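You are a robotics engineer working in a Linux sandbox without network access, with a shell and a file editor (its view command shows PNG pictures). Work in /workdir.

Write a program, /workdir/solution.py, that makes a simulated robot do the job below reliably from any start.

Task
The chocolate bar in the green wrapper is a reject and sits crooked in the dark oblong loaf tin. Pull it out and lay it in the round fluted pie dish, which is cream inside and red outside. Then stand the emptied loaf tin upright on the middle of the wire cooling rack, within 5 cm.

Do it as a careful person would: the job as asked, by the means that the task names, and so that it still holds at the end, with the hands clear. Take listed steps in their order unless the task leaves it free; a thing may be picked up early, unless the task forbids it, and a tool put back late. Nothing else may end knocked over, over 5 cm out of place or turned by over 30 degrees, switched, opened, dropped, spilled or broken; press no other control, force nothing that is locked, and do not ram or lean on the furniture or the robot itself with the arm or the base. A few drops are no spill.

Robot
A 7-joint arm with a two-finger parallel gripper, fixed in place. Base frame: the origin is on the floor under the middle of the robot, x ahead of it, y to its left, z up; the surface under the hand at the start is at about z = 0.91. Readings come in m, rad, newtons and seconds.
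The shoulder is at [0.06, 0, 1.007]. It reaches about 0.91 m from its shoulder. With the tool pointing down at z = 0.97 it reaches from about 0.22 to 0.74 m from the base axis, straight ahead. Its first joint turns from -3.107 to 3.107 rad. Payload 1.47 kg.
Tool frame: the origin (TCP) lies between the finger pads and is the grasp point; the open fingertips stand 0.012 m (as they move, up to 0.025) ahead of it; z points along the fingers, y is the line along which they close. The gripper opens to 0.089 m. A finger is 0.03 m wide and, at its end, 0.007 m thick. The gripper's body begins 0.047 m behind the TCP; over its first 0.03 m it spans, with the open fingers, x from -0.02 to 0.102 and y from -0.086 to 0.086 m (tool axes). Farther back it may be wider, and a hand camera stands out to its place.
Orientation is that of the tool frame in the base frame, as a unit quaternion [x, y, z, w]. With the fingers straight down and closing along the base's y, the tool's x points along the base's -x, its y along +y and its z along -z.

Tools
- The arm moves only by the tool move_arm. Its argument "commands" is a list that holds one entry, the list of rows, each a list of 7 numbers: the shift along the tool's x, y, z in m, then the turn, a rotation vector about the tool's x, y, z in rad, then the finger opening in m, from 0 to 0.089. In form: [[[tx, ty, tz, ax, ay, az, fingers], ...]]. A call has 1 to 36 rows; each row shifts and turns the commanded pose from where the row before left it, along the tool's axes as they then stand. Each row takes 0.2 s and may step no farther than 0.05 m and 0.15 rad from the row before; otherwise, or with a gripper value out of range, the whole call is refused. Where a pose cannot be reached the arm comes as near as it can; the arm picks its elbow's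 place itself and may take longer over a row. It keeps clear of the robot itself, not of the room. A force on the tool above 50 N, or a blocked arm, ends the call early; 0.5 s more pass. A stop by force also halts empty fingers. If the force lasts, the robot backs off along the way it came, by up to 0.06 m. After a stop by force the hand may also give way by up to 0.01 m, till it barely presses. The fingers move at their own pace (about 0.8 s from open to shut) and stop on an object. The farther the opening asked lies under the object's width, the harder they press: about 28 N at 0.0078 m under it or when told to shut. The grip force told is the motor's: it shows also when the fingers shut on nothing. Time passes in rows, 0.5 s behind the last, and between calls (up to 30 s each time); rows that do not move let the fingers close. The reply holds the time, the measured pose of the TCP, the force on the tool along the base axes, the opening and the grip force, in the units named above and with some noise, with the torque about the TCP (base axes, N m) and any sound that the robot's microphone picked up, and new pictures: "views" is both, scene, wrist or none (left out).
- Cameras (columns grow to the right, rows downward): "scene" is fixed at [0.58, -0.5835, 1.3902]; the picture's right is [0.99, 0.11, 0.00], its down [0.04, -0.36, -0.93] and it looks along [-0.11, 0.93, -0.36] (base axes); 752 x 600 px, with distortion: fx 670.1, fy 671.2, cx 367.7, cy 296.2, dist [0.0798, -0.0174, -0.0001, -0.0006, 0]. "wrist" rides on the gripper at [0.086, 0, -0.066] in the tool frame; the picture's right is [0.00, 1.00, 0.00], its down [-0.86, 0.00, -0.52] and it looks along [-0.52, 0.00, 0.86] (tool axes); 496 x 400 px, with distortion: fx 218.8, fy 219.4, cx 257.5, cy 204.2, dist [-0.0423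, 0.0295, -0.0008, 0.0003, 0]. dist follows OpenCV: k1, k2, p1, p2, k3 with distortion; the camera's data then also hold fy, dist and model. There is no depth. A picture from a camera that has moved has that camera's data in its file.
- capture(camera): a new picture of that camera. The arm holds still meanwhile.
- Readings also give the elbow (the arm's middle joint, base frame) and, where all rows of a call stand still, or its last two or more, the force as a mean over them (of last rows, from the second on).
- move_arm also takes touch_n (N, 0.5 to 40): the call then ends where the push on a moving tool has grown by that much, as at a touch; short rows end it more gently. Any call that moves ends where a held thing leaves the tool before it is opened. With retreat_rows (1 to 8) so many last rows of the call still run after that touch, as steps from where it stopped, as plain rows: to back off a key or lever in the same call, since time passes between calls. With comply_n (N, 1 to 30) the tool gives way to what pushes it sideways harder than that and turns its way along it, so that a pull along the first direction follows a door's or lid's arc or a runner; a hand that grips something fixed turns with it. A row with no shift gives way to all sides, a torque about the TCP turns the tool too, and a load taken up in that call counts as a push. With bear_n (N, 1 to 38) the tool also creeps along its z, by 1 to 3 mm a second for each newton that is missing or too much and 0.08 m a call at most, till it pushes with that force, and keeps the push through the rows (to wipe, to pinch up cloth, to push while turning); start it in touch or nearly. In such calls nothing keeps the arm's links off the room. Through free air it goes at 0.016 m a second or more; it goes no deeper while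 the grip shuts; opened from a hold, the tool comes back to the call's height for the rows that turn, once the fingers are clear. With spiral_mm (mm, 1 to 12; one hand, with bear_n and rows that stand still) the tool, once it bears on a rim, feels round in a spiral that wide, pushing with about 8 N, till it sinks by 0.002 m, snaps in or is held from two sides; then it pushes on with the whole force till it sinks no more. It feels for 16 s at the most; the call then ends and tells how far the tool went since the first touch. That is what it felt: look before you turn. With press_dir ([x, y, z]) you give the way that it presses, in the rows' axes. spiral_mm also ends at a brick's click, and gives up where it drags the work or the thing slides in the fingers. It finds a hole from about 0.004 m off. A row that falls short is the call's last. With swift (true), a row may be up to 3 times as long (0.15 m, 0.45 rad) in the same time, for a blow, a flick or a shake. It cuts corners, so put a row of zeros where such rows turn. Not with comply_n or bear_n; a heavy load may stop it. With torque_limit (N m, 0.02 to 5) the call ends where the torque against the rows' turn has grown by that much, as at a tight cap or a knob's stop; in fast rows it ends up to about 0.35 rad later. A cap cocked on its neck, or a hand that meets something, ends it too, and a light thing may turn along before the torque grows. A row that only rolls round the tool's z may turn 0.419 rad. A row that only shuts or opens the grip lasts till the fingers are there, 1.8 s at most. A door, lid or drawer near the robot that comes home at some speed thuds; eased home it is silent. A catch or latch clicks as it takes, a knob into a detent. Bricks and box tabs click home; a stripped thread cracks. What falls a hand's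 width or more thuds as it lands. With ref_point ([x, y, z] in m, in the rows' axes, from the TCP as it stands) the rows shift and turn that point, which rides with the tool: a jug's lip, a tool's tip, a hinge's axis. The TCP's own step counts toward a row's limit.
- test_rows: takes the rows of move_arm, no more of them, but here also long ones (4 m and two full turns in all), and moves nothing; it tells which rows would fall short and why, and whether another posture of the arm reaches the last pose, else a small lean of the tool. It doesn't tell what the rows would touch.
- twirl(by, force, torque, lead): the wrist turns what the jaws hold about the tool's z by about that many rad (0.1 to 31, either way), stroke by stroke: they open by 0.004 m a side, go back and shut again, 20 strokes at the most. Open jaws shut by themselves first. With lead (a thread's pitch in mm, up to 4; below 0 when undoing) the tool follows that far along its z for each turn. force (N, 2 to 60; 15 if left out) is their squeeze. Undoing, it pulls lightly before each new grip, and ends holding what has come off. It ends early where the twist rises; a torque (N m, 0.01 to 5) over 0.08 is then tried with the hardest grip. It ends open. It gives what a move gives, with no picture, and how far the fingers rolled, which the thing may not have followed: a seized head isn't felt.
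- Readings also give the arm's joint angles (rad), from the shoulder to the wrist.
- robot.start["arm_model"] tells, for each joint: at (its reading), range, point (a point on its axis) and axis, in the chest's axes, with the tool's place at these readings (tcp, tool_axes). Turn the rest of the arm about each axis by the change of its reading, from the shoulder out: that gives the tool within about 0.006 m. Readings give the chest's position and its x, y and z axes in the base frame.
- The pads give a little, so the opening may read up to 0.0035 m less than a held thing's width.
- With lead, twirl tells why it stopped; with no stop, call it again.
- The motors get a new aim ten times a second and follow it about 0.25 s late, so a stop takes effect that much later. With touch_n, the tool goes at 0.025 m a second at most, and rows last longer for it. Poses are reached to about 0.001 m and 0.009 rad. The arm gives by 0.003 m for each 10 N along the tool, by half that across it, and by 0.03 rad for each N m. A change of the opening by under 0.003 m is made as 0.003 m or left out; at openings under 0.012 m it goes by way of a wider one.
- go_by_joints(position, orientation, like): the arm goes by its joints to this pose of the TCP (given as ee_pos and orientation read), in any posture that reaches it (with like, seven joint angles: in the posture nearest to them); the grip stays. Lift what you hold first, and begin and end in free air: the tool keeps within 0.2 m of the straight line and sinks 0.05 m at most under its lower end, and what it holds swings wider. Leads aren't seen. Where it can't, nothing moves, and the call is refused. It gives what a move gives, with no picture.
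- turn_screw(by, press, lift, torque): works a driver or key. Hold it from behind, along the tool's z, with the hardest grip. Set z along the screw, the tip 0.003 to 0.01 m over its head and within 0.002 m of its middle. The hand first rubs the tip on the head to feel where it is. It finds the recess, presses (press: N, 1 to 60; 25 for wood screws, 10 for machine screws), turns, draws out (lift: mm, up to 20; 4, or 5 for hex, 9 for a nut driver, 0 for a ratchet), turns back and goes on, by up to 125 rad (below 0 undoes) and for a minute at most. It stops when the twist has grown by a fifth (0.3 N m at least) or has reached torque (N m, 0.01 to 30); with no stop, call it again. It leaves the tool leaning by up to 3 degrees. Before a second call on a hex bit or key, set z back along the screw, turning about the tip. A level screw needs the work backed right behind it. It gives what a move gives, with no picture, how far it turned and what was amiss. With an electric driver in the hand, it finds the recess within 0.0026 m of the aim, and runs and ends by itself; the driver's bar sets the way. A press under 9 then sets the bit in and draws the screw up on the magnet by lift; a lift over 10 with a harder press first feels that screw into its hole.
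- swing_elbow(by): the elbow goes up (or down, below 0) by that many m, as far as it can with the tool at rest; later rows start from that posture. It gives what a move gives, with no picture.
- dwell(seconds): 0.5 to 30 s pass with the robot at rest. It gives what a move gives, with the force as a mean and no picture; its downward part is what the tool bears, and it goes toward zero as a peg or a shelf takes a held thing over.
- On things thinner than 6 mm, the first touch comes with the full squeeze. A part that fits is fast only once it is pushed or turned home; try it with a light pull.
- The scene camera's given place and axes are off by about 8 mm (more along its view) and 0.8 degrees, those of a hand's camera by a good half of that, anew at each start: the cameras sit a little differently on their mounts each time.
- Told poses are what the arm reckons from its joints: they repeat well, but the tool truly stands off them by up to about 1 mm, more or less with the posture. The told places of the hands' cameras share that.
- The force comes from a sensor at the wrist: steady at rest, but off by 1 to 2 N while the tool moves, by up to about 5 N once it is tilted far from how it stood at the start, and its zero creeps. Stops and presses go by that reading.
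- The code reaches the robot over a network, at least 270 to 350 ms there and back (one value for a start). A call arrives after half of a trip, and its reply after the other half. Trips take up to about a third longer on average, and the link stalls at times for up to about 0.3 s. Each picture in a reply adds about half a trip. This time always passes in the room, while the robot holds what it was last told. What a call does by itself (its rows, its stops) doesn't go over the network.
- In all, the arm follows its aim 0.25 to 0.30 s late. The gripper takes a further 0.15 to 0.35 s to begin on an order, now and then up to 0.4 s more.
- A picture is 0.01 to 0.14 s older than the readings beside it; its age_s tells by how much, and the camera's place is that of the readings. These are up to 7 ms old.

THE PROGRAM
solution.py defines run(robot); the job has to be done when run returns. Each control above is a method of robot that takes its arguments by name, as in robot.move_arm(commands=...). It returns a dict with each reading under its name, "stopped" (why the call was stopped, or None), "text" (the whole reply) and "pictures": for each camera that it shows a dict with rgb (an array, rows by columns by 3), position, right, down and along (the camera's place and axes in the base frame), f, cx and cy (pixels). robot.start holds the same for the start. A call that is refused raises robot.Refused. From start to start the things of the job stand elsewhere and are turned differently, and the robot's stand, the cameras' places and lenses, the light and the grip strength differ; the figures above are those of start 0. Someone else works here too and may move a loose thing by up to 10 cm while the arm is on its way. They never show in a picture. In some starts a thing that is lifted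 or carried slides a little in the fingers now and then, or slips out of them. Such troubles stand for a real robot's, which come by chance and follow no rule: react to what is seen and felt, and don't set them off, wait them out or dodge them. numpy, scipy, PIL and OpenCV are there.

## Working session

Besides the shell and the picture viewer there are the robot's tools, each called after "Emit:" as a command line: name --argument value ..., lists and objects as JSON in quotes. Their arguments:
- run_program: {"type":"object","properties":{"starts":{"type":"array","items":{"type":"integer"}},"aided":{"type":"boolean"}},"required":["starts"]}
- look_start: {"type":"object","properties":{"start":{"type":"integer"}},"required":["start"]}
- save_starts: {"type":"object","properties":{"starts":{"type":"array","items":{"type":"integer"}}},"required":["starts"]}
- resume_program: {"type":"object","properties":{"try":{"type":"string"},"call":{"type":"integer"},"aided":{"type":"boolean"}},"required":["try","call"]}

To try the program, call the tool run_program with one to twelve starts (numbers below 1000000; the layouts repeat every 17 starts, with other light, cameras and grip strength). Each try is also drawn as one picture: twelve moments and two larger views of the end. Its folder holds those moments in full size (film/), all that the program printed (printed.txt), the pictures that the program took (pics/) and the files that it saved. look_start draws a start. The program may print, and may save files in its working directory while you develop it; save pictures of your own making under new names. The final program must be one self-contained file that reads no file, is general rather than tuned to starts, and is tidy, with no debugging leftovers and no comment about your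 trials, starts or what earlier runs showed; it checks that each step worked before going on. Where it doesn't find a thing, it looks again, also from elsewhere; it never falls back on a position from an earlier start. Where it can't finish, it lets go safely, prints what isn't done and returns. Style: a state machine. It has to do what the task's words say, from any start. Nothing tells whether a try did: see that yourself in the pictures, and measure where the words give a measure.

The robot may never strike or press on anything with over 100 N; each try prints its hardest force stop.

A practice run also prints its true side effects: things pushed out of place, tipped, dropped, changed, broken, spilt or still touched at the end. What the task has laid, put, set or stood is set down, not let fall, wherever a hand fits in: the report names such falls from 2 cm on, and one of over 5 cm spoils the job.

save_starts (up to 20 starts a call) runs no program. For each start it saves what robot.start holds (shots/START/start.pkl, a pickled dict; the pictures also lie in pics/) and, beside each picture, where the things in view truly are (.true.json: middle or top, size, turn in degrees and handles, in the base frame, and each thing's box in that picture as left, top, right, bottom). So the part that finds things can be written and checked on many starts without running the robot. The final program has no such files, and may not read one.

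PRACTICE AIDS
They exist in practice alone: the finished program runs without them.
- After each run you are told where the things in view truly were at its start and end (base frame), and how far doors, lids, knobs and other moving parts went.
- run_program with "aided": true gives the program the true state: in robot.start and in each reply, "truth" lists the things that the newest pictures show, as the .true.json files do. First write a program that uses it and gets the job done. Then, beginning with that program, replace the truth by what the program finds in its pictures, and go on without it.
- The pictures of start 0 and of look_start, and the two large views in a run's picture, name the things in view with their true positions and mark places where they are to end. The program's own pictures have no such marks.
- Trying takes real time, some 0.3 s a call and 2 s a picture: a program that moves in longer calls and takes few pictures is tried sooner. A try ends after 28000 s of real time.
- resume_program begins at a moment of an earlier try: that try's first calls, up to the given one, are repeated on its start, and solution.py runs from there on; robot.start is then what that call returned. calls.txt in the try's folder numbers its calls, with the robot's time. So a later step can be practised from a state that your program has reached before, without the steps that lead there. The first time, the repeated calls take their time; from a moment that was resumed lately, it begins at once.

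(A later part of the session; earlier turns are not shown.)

View /workdir/dev/z.png

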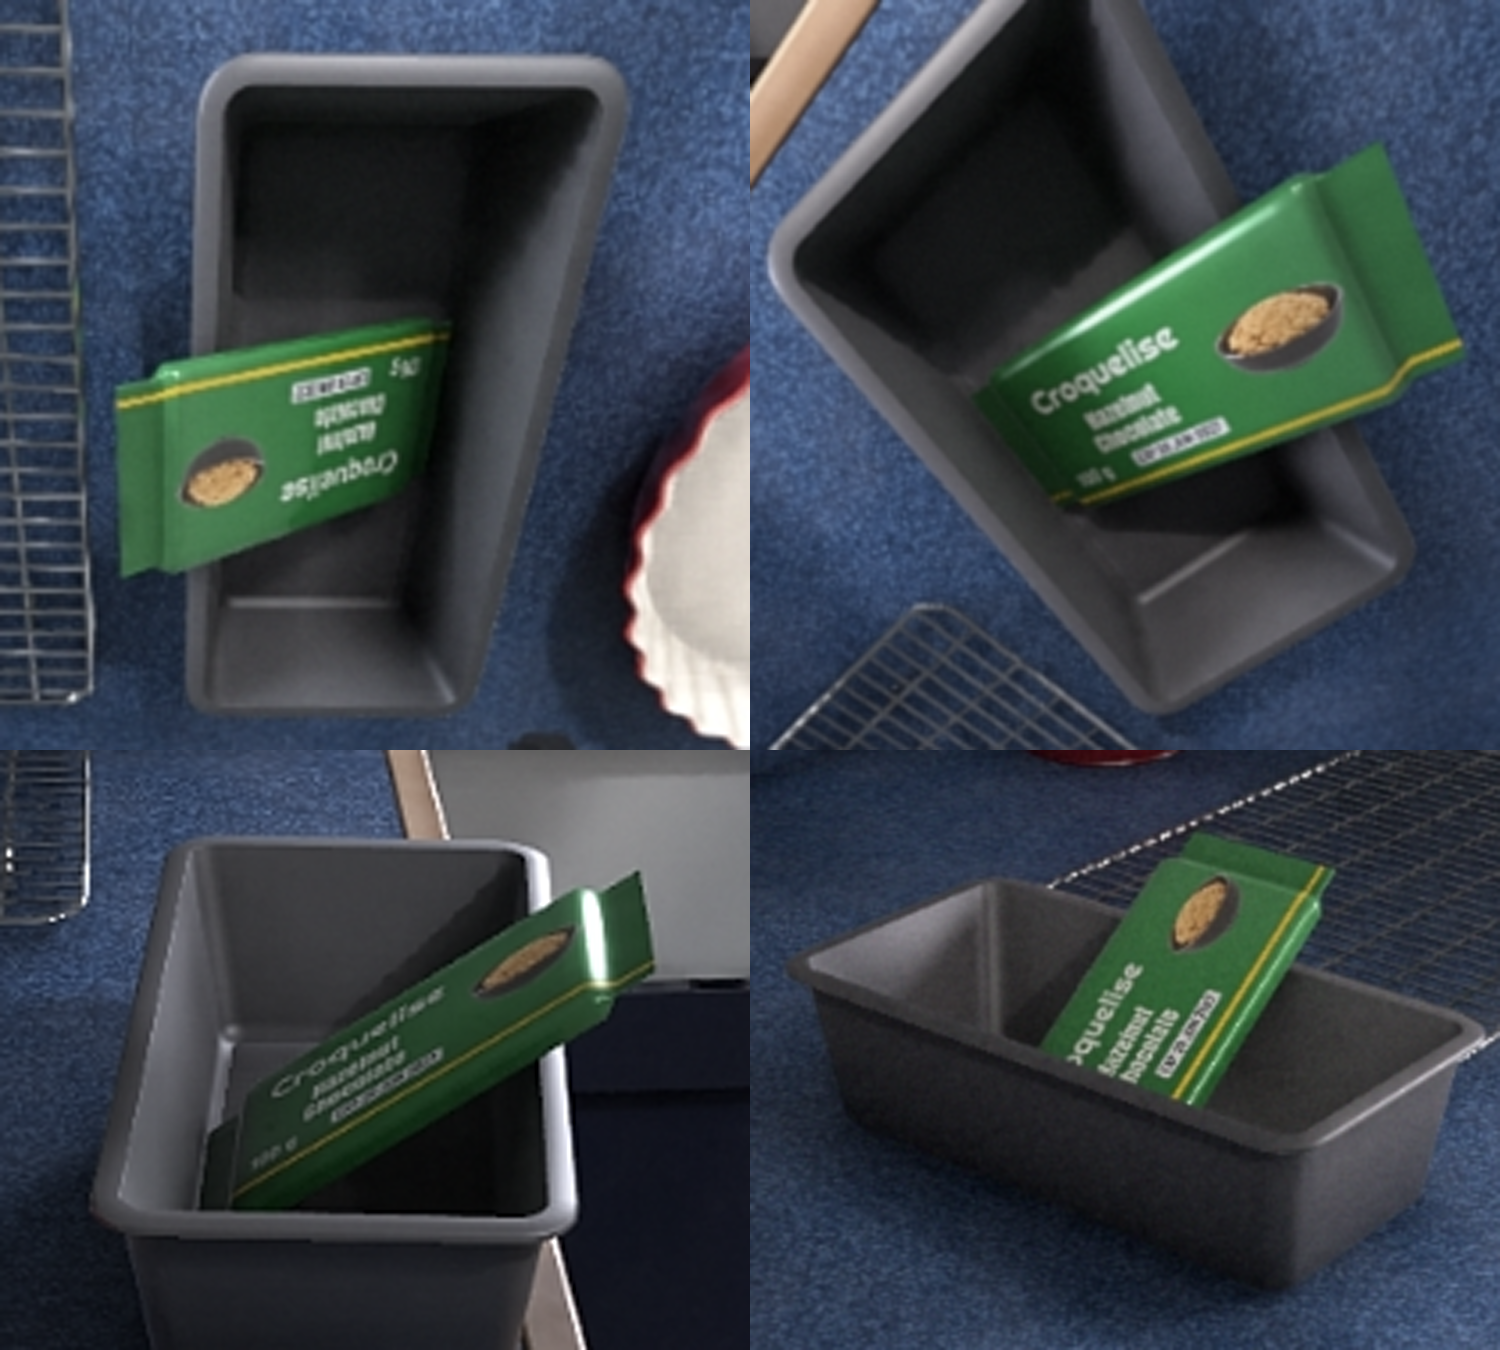

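```bash
cd /workdir; cat > solution.py <<'E'
import pickle
import numpy as np
from scipy.spatial.transform import Rotation as Ro
np.set_printoptions(precision=4, suppress=True, linewidth=200)
DOWN = np.diag([1., -1, -1])
def rot(v): return Ro.from_rotvec(v).as_matrix()
def rz(a): return rot([0, 0, a])
def ry(a): return rot([0, a, 0])
def rx(a): return rot([a, 0, 0])
def wrap(a): return (a + np.pi) % (2 * np.pi) - np.pi
def azim(p): return np.arctan2(p[1], p[0] - 0.06)
def split(R):
    z = R[:, 2]; ax = np.cross([0, 0, -1], z); s = np.linalg.norm(ax)
    t = ax / s * np.arctan2(s, -z[2]) if s > 1e-9 else np.zeros(3)
    x = (rot(t).T @ R)[:, 0]
    return t, np.arctan2(x[1], x[0])
class Arm:
    def __init__(s, robot):
        s.r = robot; s.last = robot.start; s.grip = 0.089; s.truth = {}; s.log = []
        s.note(robot.start, 'start')
        s.p = np.array(s.last['ee_pos']); s.R = Ro.from_quat(s.last['orientation']).as_matrix()
    def note(s, rep, tag):
        s.last = rep
        for t in rep.get('truth') or []: s.truth[t['name']] = t
        if rep.get('pictures'): s.log.append((tag, rep))
    def go(s, p, R, step=0.035, turn=0.12, views='none', tag='', **kw):
        t0, h0 = split(s.R); t1, h1 = split(R)
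        r0 = wrap(azim(s.p) - h0); j7 = s.last['joint angles'][6]
        r0 += 2 * np.pi * round((j7 - r0) / (2 * np.pi))
        r1 = wrap(azim(p) - h1)
        h0 = azim(s.p) - r0; h1 = azim(s.p) + wrap(azim(p) - azim(s.p)) - r1
        n = int(max(np.linalg.norm(p - s.p) / step, (abs(h1 - h0) + np.linalg.norm(t1 - t0)) / turn)) + 1
        rows = []; pp, RR = s.p, s.R
        for i in range(1, n + 1):
            u = i / n
            q = s.p + u * (p - s.p); Q = rot(t0 + u * (t1 - t0)) @ rz(h0 + u * (h1 - h0)) @ DOWN
            rows.append([*(RR.T @ (q - pp)), *Ro.from_matrix(RR.T @ Q).as_rotvec(), s.grip]); pp, RR = q, Q
        rows.append([0] * 6 + [s.grip])
        rows = [[float(x) for x in r] for r in rows]
        for k in range(0, len(rows), 36):
            rep = s.r.move_arm(commands=[rows[k:k + 36]], views=views if k + 36 >= len(rows) else 'none', **kw)
            s.note(rep, tag)
            if rep['stopped']: break
        s.p, s.R = np.array(p), R
        pm = np.array(rep['ee_pos']); Rm = Ro.from_quat(rep['orientation']).as_matrix()
        print('GO', tag, n, 'err', pm - p, Ro.from_matrix(R.T @ Rm).as_rotvec(), 'j', rep['joint angles'], 'F', rep['ft_force'], 'M', rep['moment'], 'w', rep['grip_width'], rep['gripper_force'], 'stop', rep['stopped'], 't', rep['clock'])
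        if rep['stopped'] or np.linalg.norm(pm - p) > 0.004:
            print(rep['text']); s.p, s.R = pm, Rm
        return rep
    def fingers(s, w, views='none', tag=''):
        s.grip = w
        rep = s.r.move_arm(commands=[[[0] * 6 + [w]] * 3], views=views); s.note(rep, tag)
        print('GRIP', w, rep['text'].replace('\n', ' | '))
def look(a, target, heading, dist, pitch=0.35, tag='look'):
    R = rz(heading) @ DOWN @ ry(pitch)
    along = R @ np.array([-0.40, 0, 0.9165])
    p = np.array(target) - dist * along - R @ np.array([0.0865, 0, -0.067])
    a.go(p, R, views='wrist', tag=tag)
def run(robot):
    a = Arm(robot)
    try: job(a)
    finally: pickle.dump(a.log, open('log.pkl', 'wb'))
def job(a):
    T = a.truth
    print(a.r.start['truth'])
    tin = np.array(T['loaf tin']['centre']); az = azim(tin)
    look(a, tin, az + 2.2, 0.33, 0.2)
    rack = np.array(T['cooling rack']['centre'])
    look(a, rack, azim(rack) + 2.5, 0.42, -0.05, 'rack')
    d = T['pie dish']; dish = np.array(d.get('top', d.get('centre'))); dish[2] = 0.917
    look(a, dish, azim(dish) + 2.5, 0.36, 0.0, 'dish')
    look(a, tin, az + 1.0, 0.30, 0.3)
    look(a, tin, az - 1.5, 0.30, 0.3)
    b = T['chocolate bar']; c = np.array(b['centre']); yaw = np.radians(b['yaw']); tilt = np.radians(b['tilt'])
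    Rb = rz(yaw) @ ry(-tilt)
    beta = np.radians(22)
    Rrel = rz(np.pi) @ DOWN @ ry(beta)
    Rg = Rb @ Rrel
    print('Rg', Rg)
    n = Rb[:, 2]
    h = -0.0065 - 0.003 + 0.016 * np.cos(beta) + 0.015 * np.sin(beta)
    pg = c + h * n
    a.go(pg - 0.16 * Rg[:, 2], Rg, views='both', tag='pre2')
    a.go(pg - 0.07 * Rg[:, 2], Rg, views='both', tag='pre')
    a.go(pg, Rg, step=0.01, touch_n=5, views='both', tag='at')
    a.fingers(0.0, 'both', 'shut')
    a.go(pg + [0, 0, 0.02], Rg, step=0.005, views='none', tag='lift0')
    a.go(pg + [0, 0, 0.095], Rg, step=0.015, views='both', tag='lift')
    d = T['pie dish']; dish = np.array(d.get('top', d.get('centre'))); dish[2] = 0.917
    Rb2 = rz(azim(dish) + np.pi); Rp = Rb2 @ Rrel
    pp = dish + [0, 0, 0.0065 + h]
    a.go(pp + [0, 0, 0.11], Rp, step=0.025, views='both', tag='overdish')
    d = T['pie dish']; dish = np.array(d.get('top', d.get('centre'))); dish[2] = 0.917
    pp = dish + [0, 0, 0.0065 + h]
    a.go(pp + [0, 0, 0.02], Rp, step=0.02, tag='low')
    a.go(pp - [0, 0, 0.01], Rp, step=0.002, touch_n=4, views='both', tag='touch')
    print('place', pp, a.p)
    a.go(a.p + [0, 0, 0.001], Rp, tag='ease')
    a.fingers(0.089, 'both', 'open')
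    a.go(a.p + [0, 0, 0.15], Rp, step=0.02, views='both', tag='up')
    look(a, tin, az + 1.5, 0.33, 0.2, 'tin')
    t = T['loaf tin']; c = np.array(t['centre']); yaw = np.radians(t['yaw'])
    rack = np.array(T['cooling rack']['centre'])
    v = rz(yaw)[:, 1]
    if v[:2] @ (rack[:2] - [0.06, 0]) > 0: yaw += np.pi
    Rt = rz(yaw); v = Rt[:, 1]
    lean = np.radians(9)
    hd = 0 if abs(wrap(az - yaw)) < np.pi / 2 else np.pi
    Rrel = rx(-lean) @ rz(hd) @ DOWN
    off = np.array([0, 0.054, 0.035 - 0.012])
    Rg = Rt @ Rrel; pg = c + Rt @ off
    a.grip = 0.05
    a.go(pg - 0.08 * Rg[:, 2], Rg, views='both', tag='tinpre')
    a.go(pg, Rg, step=0.01, touch_n=5, views='both', tag='tinat')
    a.fingers(0.0, 'both', 'tinshut')
    a.go(pg + [0, 0, 0.05], Rg, step=0.006, views='both', tag='tinlift')
    print(a.r.dwell(seconds=1)['text'])
    rack = np.array(T['cooling rack']['centre'])
    Rt2 = rz(azim(rack) + np.pi / 2); Rp = Rt2 @ Rrel
    pp = np.array([rack[0], rack[1], 0.928 + 0.035]) + Rt2 @ off
    a.go(pp + [0, 0, 0.035], Rp, step=0.015, turn=0.06, views='both', tag='overrack')
    a.go(pp - [0, 0, 0.01], Rp, step=0.002, touch_n=5, views='both', tag='racktouch')
    print('place', pp, a.p)
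    a.fingers(0.05, 'both', 'tinopen')
    a.go(a.p - 0.12 * Rp[:, 2], Rp, step=0.02, views='both', tag='tinup')
    look(a, rack, azim(rack) + 2.5, 0.42, -0.05, 'end')
E
```

```text
(no output)
```

Emit:
run_program --starts '[6]' --aided true

```text
start 6: the program ran to its end; ended at 97 s after 28 calls; force stops 0; side effects: none; picture: runs/002_start6/film.png
truly, at the start (base frame, m): chocolate bar middle [0.34, 0.381, 0.964], turned -45.0 degrees; pie dish top [0.277, 0.679, 0.917], turned 58.0 degrees; loaf tin middle [0.325, 0.396, 0.945], turned 45.0 degrees; rack top [0.573, 0.234, 0.928], turned -45.0 degrees; cooling rack middle [0.573, 0.234, 0.919], turned -45.0 degrees; batter bowl middle [0.592, -0.2, 0.978], turned -21.0 degrees; corner drawer middle [0.453, 0.262, 0.77], slid to 0.0 (shut 0.0, open 0.38)
truly, at the end (base frame, m): chocolate bar middle [0.586, 0.241, 0.982], turned 25.0 degrees; pie dish top [0.277, 0.679, 0.917], turned 58.0 degrees; loaf tin middle [0.567, 0.23, 0.963], turned 115.0 degrees; rack top [0.573, 0.234, 0.928], turned -45.0 degrees; cooling rack middle [0.573, 0.234, 0.919], turned -45.0 degrees; red canister lid middle [0.848, 0.354, 1.065], turned -45.0 degrees
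truly, parts that move: corner drawer slides from 0 (shut) to 380 (open) mm: 0 at the start, 0 to 0 on the way, 0 at the end; cooker-side drawer slides from 0 (shut) to 380 (open) mm: 0 at the start, 0 to 0 on the way, 0 at the end
e t 77.1
clock: 79.4
ee_pos: [0.288, 0.4337, 1.0167]
orientation: [0.922, 0.38, 0.031, 0.07]
ft_force: [-0.1, -0.1, -5.3]
mean force: [-0.08, -0.06, -5.27]
moment: [0.19, 0.18, 0.0]
grip_width: 0.01
gripper_force: 27.9
joint angles: [1.201, 0.08, -0.049, 1.798, -0.147, 1.319, 0.41]
elbow: [0.0899, 0.0701, 1.2951]
chest position: [0.0001, 0.0002, 1.0068]
chest axes: [[1.0, 0.0, -0.0001], [0.0, 1.0, -0.0001], [0.0001, 0.0001, 1.0]]
GO overrack 24 err [-0.0002 -0.0011 -0.0028] [-0.0041  0.0006  0.0076] j [0.848, -0.021, -0.419, 1.958, -0.009, 1.04, -1.559] F [-0.1, 0.0, -4.9] M [-0.12, 0.24, 0.0] w 0.01 28.3 stop None t 85.3
GO racktouch 23 err [-0.0003 -0.0004  0.0332] [-0.0106  0.005   0.0068] j [0.845, -0.019, -0.417, 1.986, -0.003, 1.005, -1.562] F [-0.6, 0.1, -3.2] M [-0.04, 0.11, 0.01] w 0.01 27.9 stop stopped in row 8: the force on the tool changed by as much as was asked; the commanded pose now lies on the row's line, as far along as the tool got t 88.2
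clock: 88.2
ee_pos: [0.5236, 0.2112, 1.0092]
orientation: [0.542, 0.837, 0.072, 0.043]
ft_force: [-0.6, 0.1, -3.2]
moment: [-0.04, 0.11, 0.01]
grip_width: 0.01
gripper_force: 27.9
joint angles: [0.845, -0.019, -0.417, 1.986, -0.003, 1.005, -1.562]
elbow: [0.1039, 0.018, 1.3009]
joints allow a turn about the tool's z of: [4.538, -1.396]
chest position: [0.0001, 0.0001, 1.0068]
chest axes: [[1.0, 0.0, 0.0], [0.0, 1.0, 0.0], [0.0, 0.0, 1.0]]
stopped in row 8: the force on the tool changed by as much as was asked; the commanded pose now lies on the row's line, as far along as the tool got
place [0.5239 0.2116 0.986 ] [0.5236 0.2112 1.0092]
GRIP 0.05 clock: 90.8 | ee_pos: [0.5238, 0.2111, 1.0089] | orientation: [0.538, 0.839, 0.07, 0.041] | ft_force: [0.0, 0.1, -0.1] | mean force: [-0.31, 0.06, -0.66] | moment: [-0.02, 0.0, 0.0] | grip_width: 0.0497 | gripper_force: 0.0 | joint angles: [0.843, -0.014, -0.417, 1.979, 0.002, 1.014, -1.576] | elbow: [0.1052, 0.0191, 1.301] | joints allow a turn about the tool's z of: [4.538, -1.396] | chest position: [0.0001, 0.0001, 1.0068] | chest axes: [[1.0, 0.0, 0.0], [0.0, 1.0, 0.0], [0.0, 0.0, 1.0]]
GO tinup 6 err [-0.0001  0.0007  0.0002] [ 0.0056 -0.0022 -0.0037] j [0.833, -0.075, -0.38, 1.698, -0.035, 1.361, -1.548] F [0.1, -0.1, -0.2] M [0.02, 0.02, 0.01] w 0.0497 0.0 stop None t 93.6
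GO end 9 err [0.001  0.0006 0.0001] [ 0.0052  0.0052 -0.0033] j [0.801, 0.23, -0.316, 0.981, 0.04, 1.911, -2.424] F [-0.1, 0.0, -0.1] M [0.0, -0.01, 0.0] w 0.0497 0.0 stop None t 96.9
```

View /workdir/runs/002_start6/film.png

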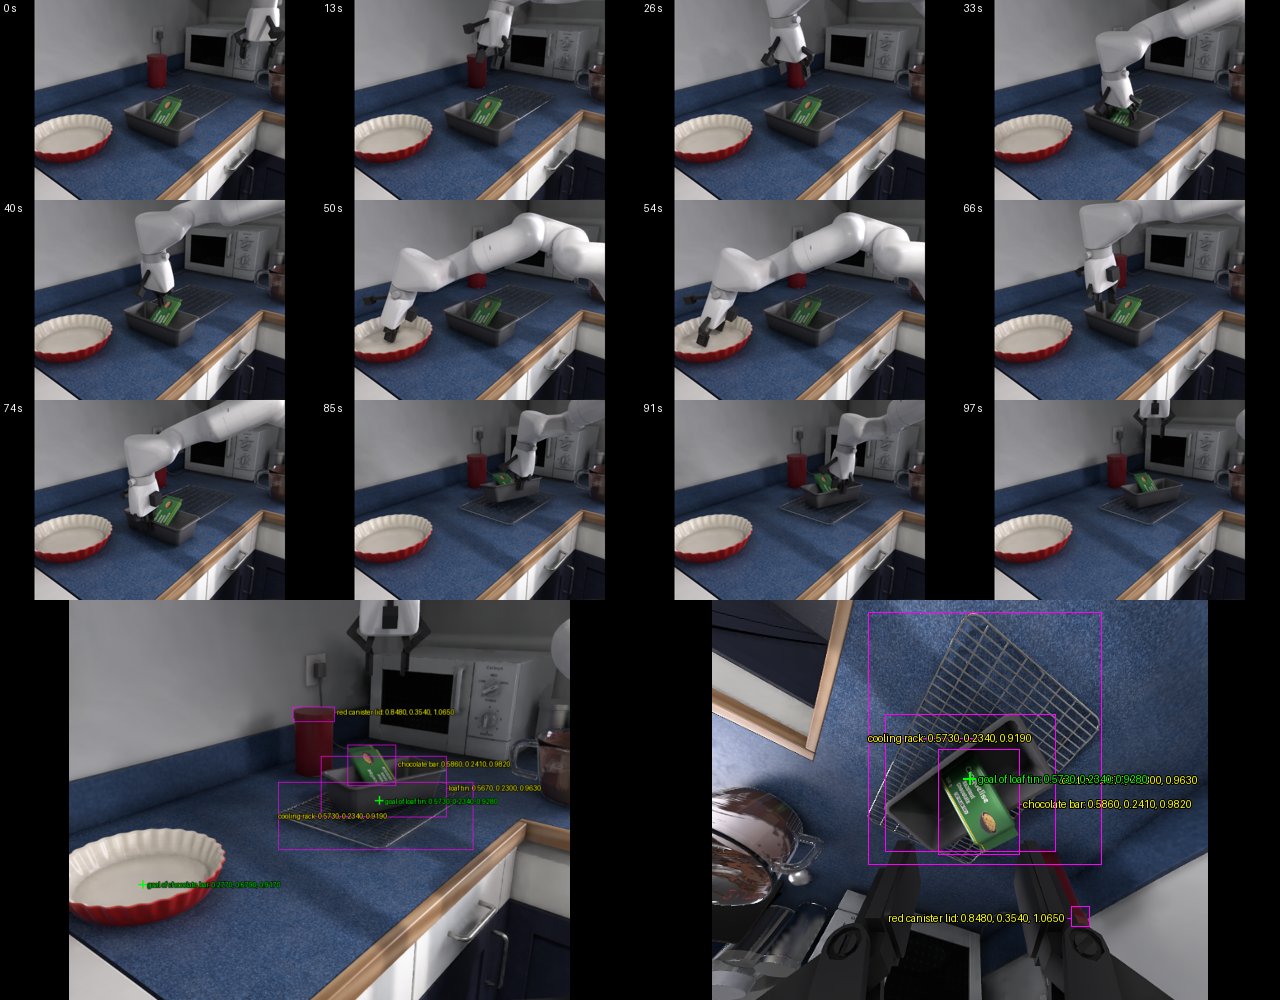

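```bash
cd /workdir/runs/002_start6; ls . pics | tr '\n' ' '; grep -E "^(GO|GRIP|place|stopped)" printed.txt | cut -c1-330 | head -24
```

```text
.: calls.txt film film.png log.pkl pics printed.txt solution.py  pics: 000_scene.json 000_scene.png 000_wrist.json 000_wrist.png 001_wrist.json 001_wrist.png 002_wrist.json 002_wrist.png 004_wrist.json 004_wrist.png 005_wrist.json 005_wrist.png 007_wrist.json 007_wrist.png 009_scene.json 009_scene.png 009_wrist.json 009_wrist.png 010_scene.json 010_scene.png 010_wrist.json 010_wrist.png 011_scene.json 011_scene.png 011_wrist.json 011_wrist.png 012_scene.json 012_scene.png 012_wrist.json 012_wrist.png 014_scene.json 014_scene.png 014_wrist.json 014_wrist.png 015_scene.json 015_scene.png 015_wrist.json 015_wrist.png 017_scene.json 017_scene.png 017_wrist.json 017_wrist.png 019_scene.json 019_scene.png 019_wrist.json 019_wrist.png 020_scene.json 020_scene.png 020_wrist.json 020_wrist.png 021_wrist.json 021_wrist.png 022_scene.json 022_scene.png 022_wrist.json 022_wrist.png 023_scene.json 023_scene.png 023_wrist.json 023_wrist.png 024_scene.json 024_scene.png 024_wrist.json 024_wrist.png 025_scene.json 025_scene.png 025_wrist.json 025_wrist.png 027_scene.json 027_scene.png 027_wrist.json 027_wrist.png 028_scene.json 028_scene.png 028_wrist.json 028_wrist.png 029_scene.json 029_scene.png 029_wrist.json 029_wrist.png 030_scene.json 030_scene.png 030_wrist.json 030_wrist.png 031_wrist.json 031_wrist.png GO look 11 err [ 0.0007  0.0001 -0.0008] [ 0.0041 -0.0016 -0.0003] j [1.66, 0.414, -1.164, 1.07, 0.522, 2.039, -2.48] F [0.0, -0.4, 0.3] M [0.06, -0.02, -0.01] w 0.0888 0.1 stop None t 3.3
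GO rack 7 err [ 0.0004 -0.0006 -0.0002] [-0.0033  0.0001  0.0009] j [1.391, 0.407, -1.293, 0.995, 0.405, 1.948, -2.63] F [-0.1, 0.0, -0.1] M [0.01, -0.01, -0.01] w 0.0888 0.1 stop None t 6.0
GO dish 14 err [ 0.1053 -0.166   0.0207] [ 0.0144 -0.0186  0.355 ] j [1.285, 0.696, -0.885, 0.421, 0.602, 2.126, -2.519] F [-0.1, 0.0, -0.2] M [0.01, -0.02, 0.0] w 0.0888 0.1 stop None t 9.1
GO look 15 err [0.0001 0.0001 0.0007] [ 0.0016 -0.001  -0.    ] j [2.026, -0.318, -1.021, 1.714, -0.023, 1.429, -0.976] F [0.1, -0.2, 1.0] M [-0.01, -0.01, 0.01] w 0.0888 0.1 stop None t 13.4
GO look 26 err [0.0002 0.0005 0.0004] [-0.0018 -0.0025 -0.0018] j [1.768, 0.059, -0.597, 1.47, -0.264, 1.658, 1.67] F [0.3, -0.4, -0.8] M [0.04, 0.03, 0.01] w 0.0888 0.1 stop None t 19.9
GO pre2 25 err [-0.0001  0.0009  0.0012] [ 0.0012 -0.0037 -0.0017] j [1.504, 0.117, -0.387, 1.449, -0.19, 1.667, -1.251] F [0.2, -0.5, -0.7] M [0.06, 0.03, 0.0] w 0.0888 0.0 stop None t 26.2
GO pre 3 err [0.     0.0006 0.0014] [ 0.0006 -0.0009  0.0021] j [1.466, 0.051, -0.377, 1.772, -0.218, 1.401, -1.22] F [0.2, -0.2, -0.8] M [0.02, 0.02, 0.0] w 0.0888 0.0 stop None t 28.4
GO at 8 err [-0.      0.0002  0.001 ] [ 0.0006 -0.0009  0.0021] j [1.426, 0.061, -0.377, 1.957, -0.229, 1.203, -1.215] F [0.2, -0.3, -0.7] M [0.03, 0.02, 0.0] w 0.0888 0.1 stop None t 32.7
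GRIP 0.0 clock: 35.7 | ee_pos: [0.3353, 0.3859, 0.9741] | orientation: [0.381, 0.917, -0.047, 0.113] | ft_force: [0.3, -0.4, -0.5] | mean force: [0.23, -0.31, -0.63] | moment: [0.03, 0.04, 0.01] | grip_width: 0.0757 | gripper_force: 27.7 | joint angles: [1.426, 0.061, -0.377, 1.957, -0.229, 1.203, -1.215] | elbow: [0.0889, 0.062
GO lift0 5 err [-0.0015  0.0021  0.0063] [-0.0079  0.0001 -0.0006] j [1.424, 0.04, -0.365, 1.908, -0.234, 1.262, -1.22] F [-0.3, 2.0, 2.3] M [0.1, -0.02, 0.06] w 0.0016 4.4 stop stopped in row 6: the held thing left the tool; the commanded pose is now the measured one t 39.1
stopped in row 6: the held thing left the tool; the commanded pose is now the measured one
GO lift 5 err [ 0.0003  0.0003 -0.0407] [-0.004  -0.0013  0.0008] j [1.415, 0.031, -0.358, 1.838, -0.232, 1.344, -1.237] F [0.0, -0.2, -0.7] M [0.01, 0.0, -0.01] w 0.0 21.7 stop stopped in row 3: the held thing left the tool; the commanded pose is now the measured one t 40.4
stopped in row 3: the held thing left the tool; the commanded pose is now the measured one
GO overdish 14 err [-0.0003 -0.0001 -0.0005] [ 0.0033 -0.0055 -0.0021] j [1.459, 0.576, -0.302, 1.18, 0.204, 1.03, -0.101] F [0.1, -0.1, 0.1] M [0.0, 0.01, 0.0] w 0.0 21.5 stop None t 44.7
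GO low 5 err [-0.0007 -0.0003  0.0002] [ 0.0005 -0.0051 -0.0026] j [1.487, 0.606, -0.307, 1.393, 0.244, 0.794, -0.136] F [0.0, 0.0, 0.8] M [-0.05, 0.02, 0.02] w 0.0 21.7 stop None t 47.3
GO touch 16 err [-0.0006 -0.0002  0.0211] [ 0.0005 -0.0051 -0.0026] j [1.484, 0.613, -0.3, 1.407, 0.244, 0.773, -0.138] F [0.0, -0.1, 1.1] M [-0.06, 0.02, 0.02] w 0.0 22.1 stop stopped in row 8: the force on the tool changed by as much as was asked; the commanded pose now lies on the row's line, as far along as the tool got t 49
stopped in row 8: the force on the tool changed by as much as was asked; the commanded pose now lies on the row's line, as far along as the tool got
place [0.277  0.679  0.9345] [0.2764 0.6788 0.9456]
GO ease 1 err [-0.0001  0.0002 -0.0001] [ 0.0034  0.0043 -0.0021] j [1.484, 0.607, -0.298, 1.419, 0.246, 0.759, -0.141] F [0.0, 0.1, 1.0] M [-0.07, 0.01, 0.01] w 0.0 21.8 stop None t 51.5
GRIP 0.089 clock: 54.1 | ee_pos: [0.2764, 0.679, 0.9465] | orientation: [0.792, 0.58, 0.155, -0.114] | ft_force: [0.0, 0.1, 0.8] | mean force: [0.04, 0.01, 0.88] | moment: [-0.07, 0.01, 0.01] | grip_width: 0.0888 | gripper_force: 0.2 | joint angles: [1.484, 0.607, -0.298, 1.419, 0.246, 0.759, -0.141] | elbow: [0.0931, 0.2059, 1.
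GO up 8 err [ 0.0001 -0.0004 -0.0004] [ 0.0034  0.0043 -0.0021] j [1.426, 0.597, -0.286, 0.998, 0.194, 1.18, -0.086] F [0.0, -0.1, 1.0] M [-0.06, 0.02, 0.01] w 0.0888 0.0 stop None t 57.2
GO tin 14 err [-0.0004 -0.0016 -0.0014] [-0.0043  0.0048  0.0029] j [1.075, 0.063, -0.222, 1.356, 0.22, 1.728, -1.59] F [0.0, -0.3, 0.7] M [0.03, -0.03, -0.01] w 0.0888 0.1 stop None t 61.5
GO tinpre 18 err [-0.0005 -0.0001 -0.0015] [0.0013 0.0045 0.0039] j [1.237, 0.093, -0.061, 1.702, -0.141, 1.403, 0.424] F [0.1, 0.0, -0.4] M [0.0, 0.02, 0.0] w 0.0501 0.0 stop None t 66.4
GO tinat 9 err [-0.0003  0.0002 -0.0018] [0.0013 0.0045 0.0039] j [1.21, 0.108, -0.059, 1.911, -0.152, 1.178, 0.431] F [0.0, 0.0, -0.4] M [0.0, -0.01, 0.0] w 0.0501 0.0 stop None t 71.2
```

```bash
cd /workdir; cat > dev/tile.py <<'E'
import cv2,sys,numpy as np
# usage: tile.py out cols width file[:x,y,w,h] ...
out,cols,W=sys.argv[1],int(sys.argv[2]),int(sys.argv[3]);ims=[]
for a in sys.argv[4:]:
    f,*c=a.split(':');im=cv2.imread(f)
    if c:
        x,y,w,h=map(int,c[0].split(','));im=im[y:y+h,x:x+w]
    im=cv2.resize(im,(W,int(W*0.8)),interpolation=cv2.INTER_CUBIC if im.shape[1]<W else cv2.INTER_AREA)
    cv2.putText(im,f.split('/')[-1][:-4],(4,16),0,0.5,(0,255,255),1);ims.append(im)
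while len(ims)%cols: ims.append(ims[0]*0)
cv2.imwrite(out,np.vstack([np.hstack(ims[i:i+cols]) for i in range(0,len(ims),cols)]))
E
P=runs/002_start6/pics; python3 dev/tile.py dev/z.png 3 496 $P/011_scene.png:270,220,250,200 $P/012_scene.png:270,220,250,200 $P/014_scene.png:270,220,250,200 $P/010_wrist.png $P/012_wrist.png $P/014_wrist.png $P/024_wrist.png $P/025_wrist.png $P/025_scene.png:220,200,325,260; grep -A14 "^GO lift0" runs/002_start6/printed.txt | cut -c1-200; cat runs/002_start6/calls.txt | cut -c1-150 | sed -n 9,14p
```

```text
GO lift0 5 err [-0.0015  0.0021  0.0063] [-0.0079  0.0001 -0.0006] j [1.424, 0.04, -0.365, 1.908, -0.234, 1.262, -1.22] F [-0.3, 2.0, 2.3] M [0.1, -0.02, 0.06] w 0.0016 4.4 stop stopped in row 6: the 
clock: 39.1
ee_pos: [0.3339, 0.3877, 0.9992]
orientation: [0.379, 0.917, -0.043, 0.114]
ft_force: [-0.3, 2.0, 2.3]
moment: [0.1, -0.02, 0.06]
grip_width: 0.0016
gripper_force: 4.4
joint angles: [1.424, 0.04, -0.365, 1.908, -0.234, 1.262, -1.22]
elbow: [0.0872, 0.058, 1.2983]
joints allow a turn about the tool's z of: [4.189, -1.745]
chest position: [-0.0, 0.0001, 1.0068]
chest axes: [[1.0, 0.0, 0.0001], [0.0, 1.0, 0.0], [-0.0001, 0.0, 1.0]]
stopped in row 6: the held thing left the tool; the commanded pose is now the measured one
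GO lift 5 err [ 0.0003  0.0003 -0.0407] [-0.004  -0.0013  0.0008] j [1.415, 0.031, -0.358, 1.838, -0.232, 1.344, -1.237] F [0.0, -0.2, -0.7] M [0.01, 0.0, -0.01] w 0.0 21.7 stop stopped in row 3: the 
9 35.7 s move_arm
10 39.1 s move_arm
11 40.4 s move_arm
12 44.7 s move_arm
13 47.3 s move_arm
14 49.8 s move_arm
```

View /workdir/dev/z.png

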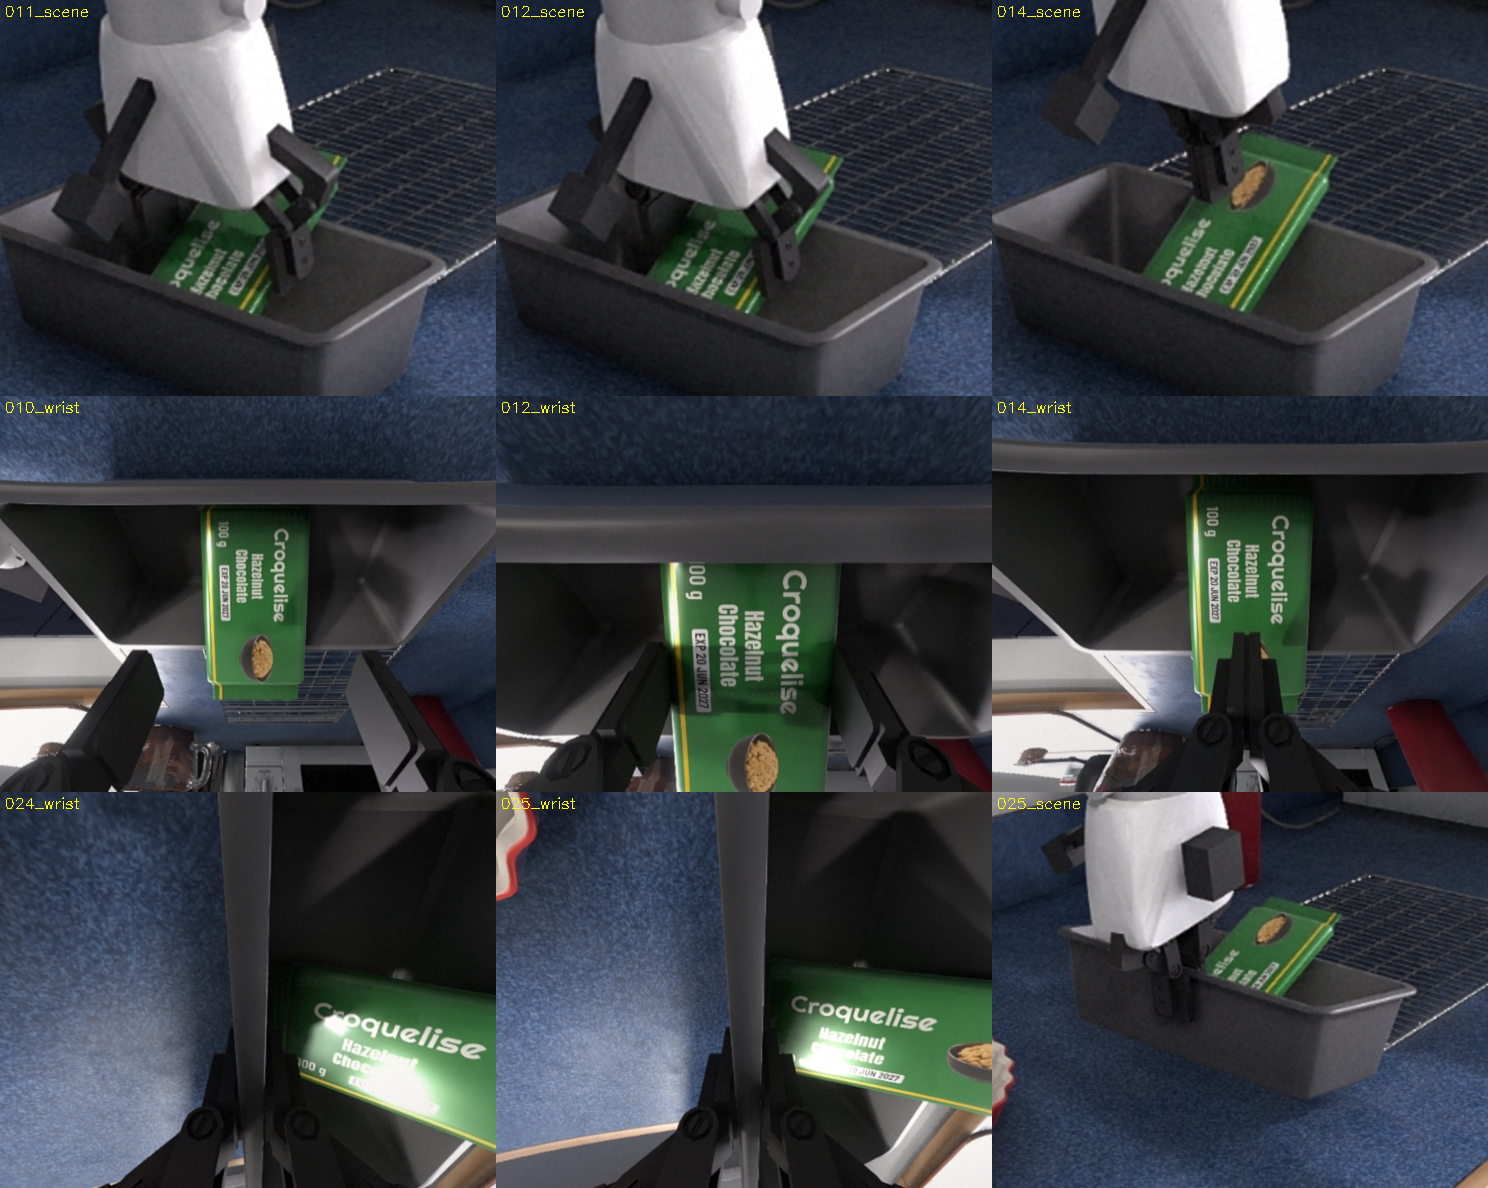

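```bash
cd /workdir; cp solution.py dev/explore1.py; python3 - <<'E'
s=open('solution.py').read()
i=s.index('def job(a):')
s=s[:i]+'''def job(a):
    T = a.truth
    tin = np.array(T['loaf tin']['centre']); az = azim(tin)
    b = T['chocolate bar']; c = np.array(b['centre']); yaw = np.radians(b['yaw']); tilt = np.radians(b['tilt'])
    Rb = rz(yaw) @ ry(-tilt)
    beta = np.radians(22)
    Rrel = rz(np.pi) @ DOWN @ ry(beta)
    Rg = Rb @ Rrel
    n = Rb[:, 2]
    h = -0.0065 - 0.003 + 0.016 * np.cos(beta) + 0.015 * np.sin(beta)
    for k in range(2):
        a.grip = 0.089
        a.go(c - 0.16 * Rg[:, 2], Rg, views='both', tag='pre2')
        b = T['chocolate bar']; c = np.array(b['centre']); print(b)
        pg = c + h * n
        a.go(pg - 0.05 * Rg[:, 2], Rg, tag='pre')
        a.go(pg, Rg, step=0.01, touch_n=5, tag='at')
        a.fingers(0.0, 'none', 'shut')
        for dz in [0.004, 0.008, 0.012, 0.016, 0.02, 0.03, 0.05, 0.09]:
            r = a.go(pg + [0, 0, dz], Rg, step=0.005, views='wrist' if dz in (0.012, 0.09) else 'none', tag='lift%.3f' % dz)
            if r['stopped']: break
        print(T['chocolate bar'])
        if not r['stopped']: break
'''
open('solution.py','w').write(s)
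E
```

```text
(no output)
```

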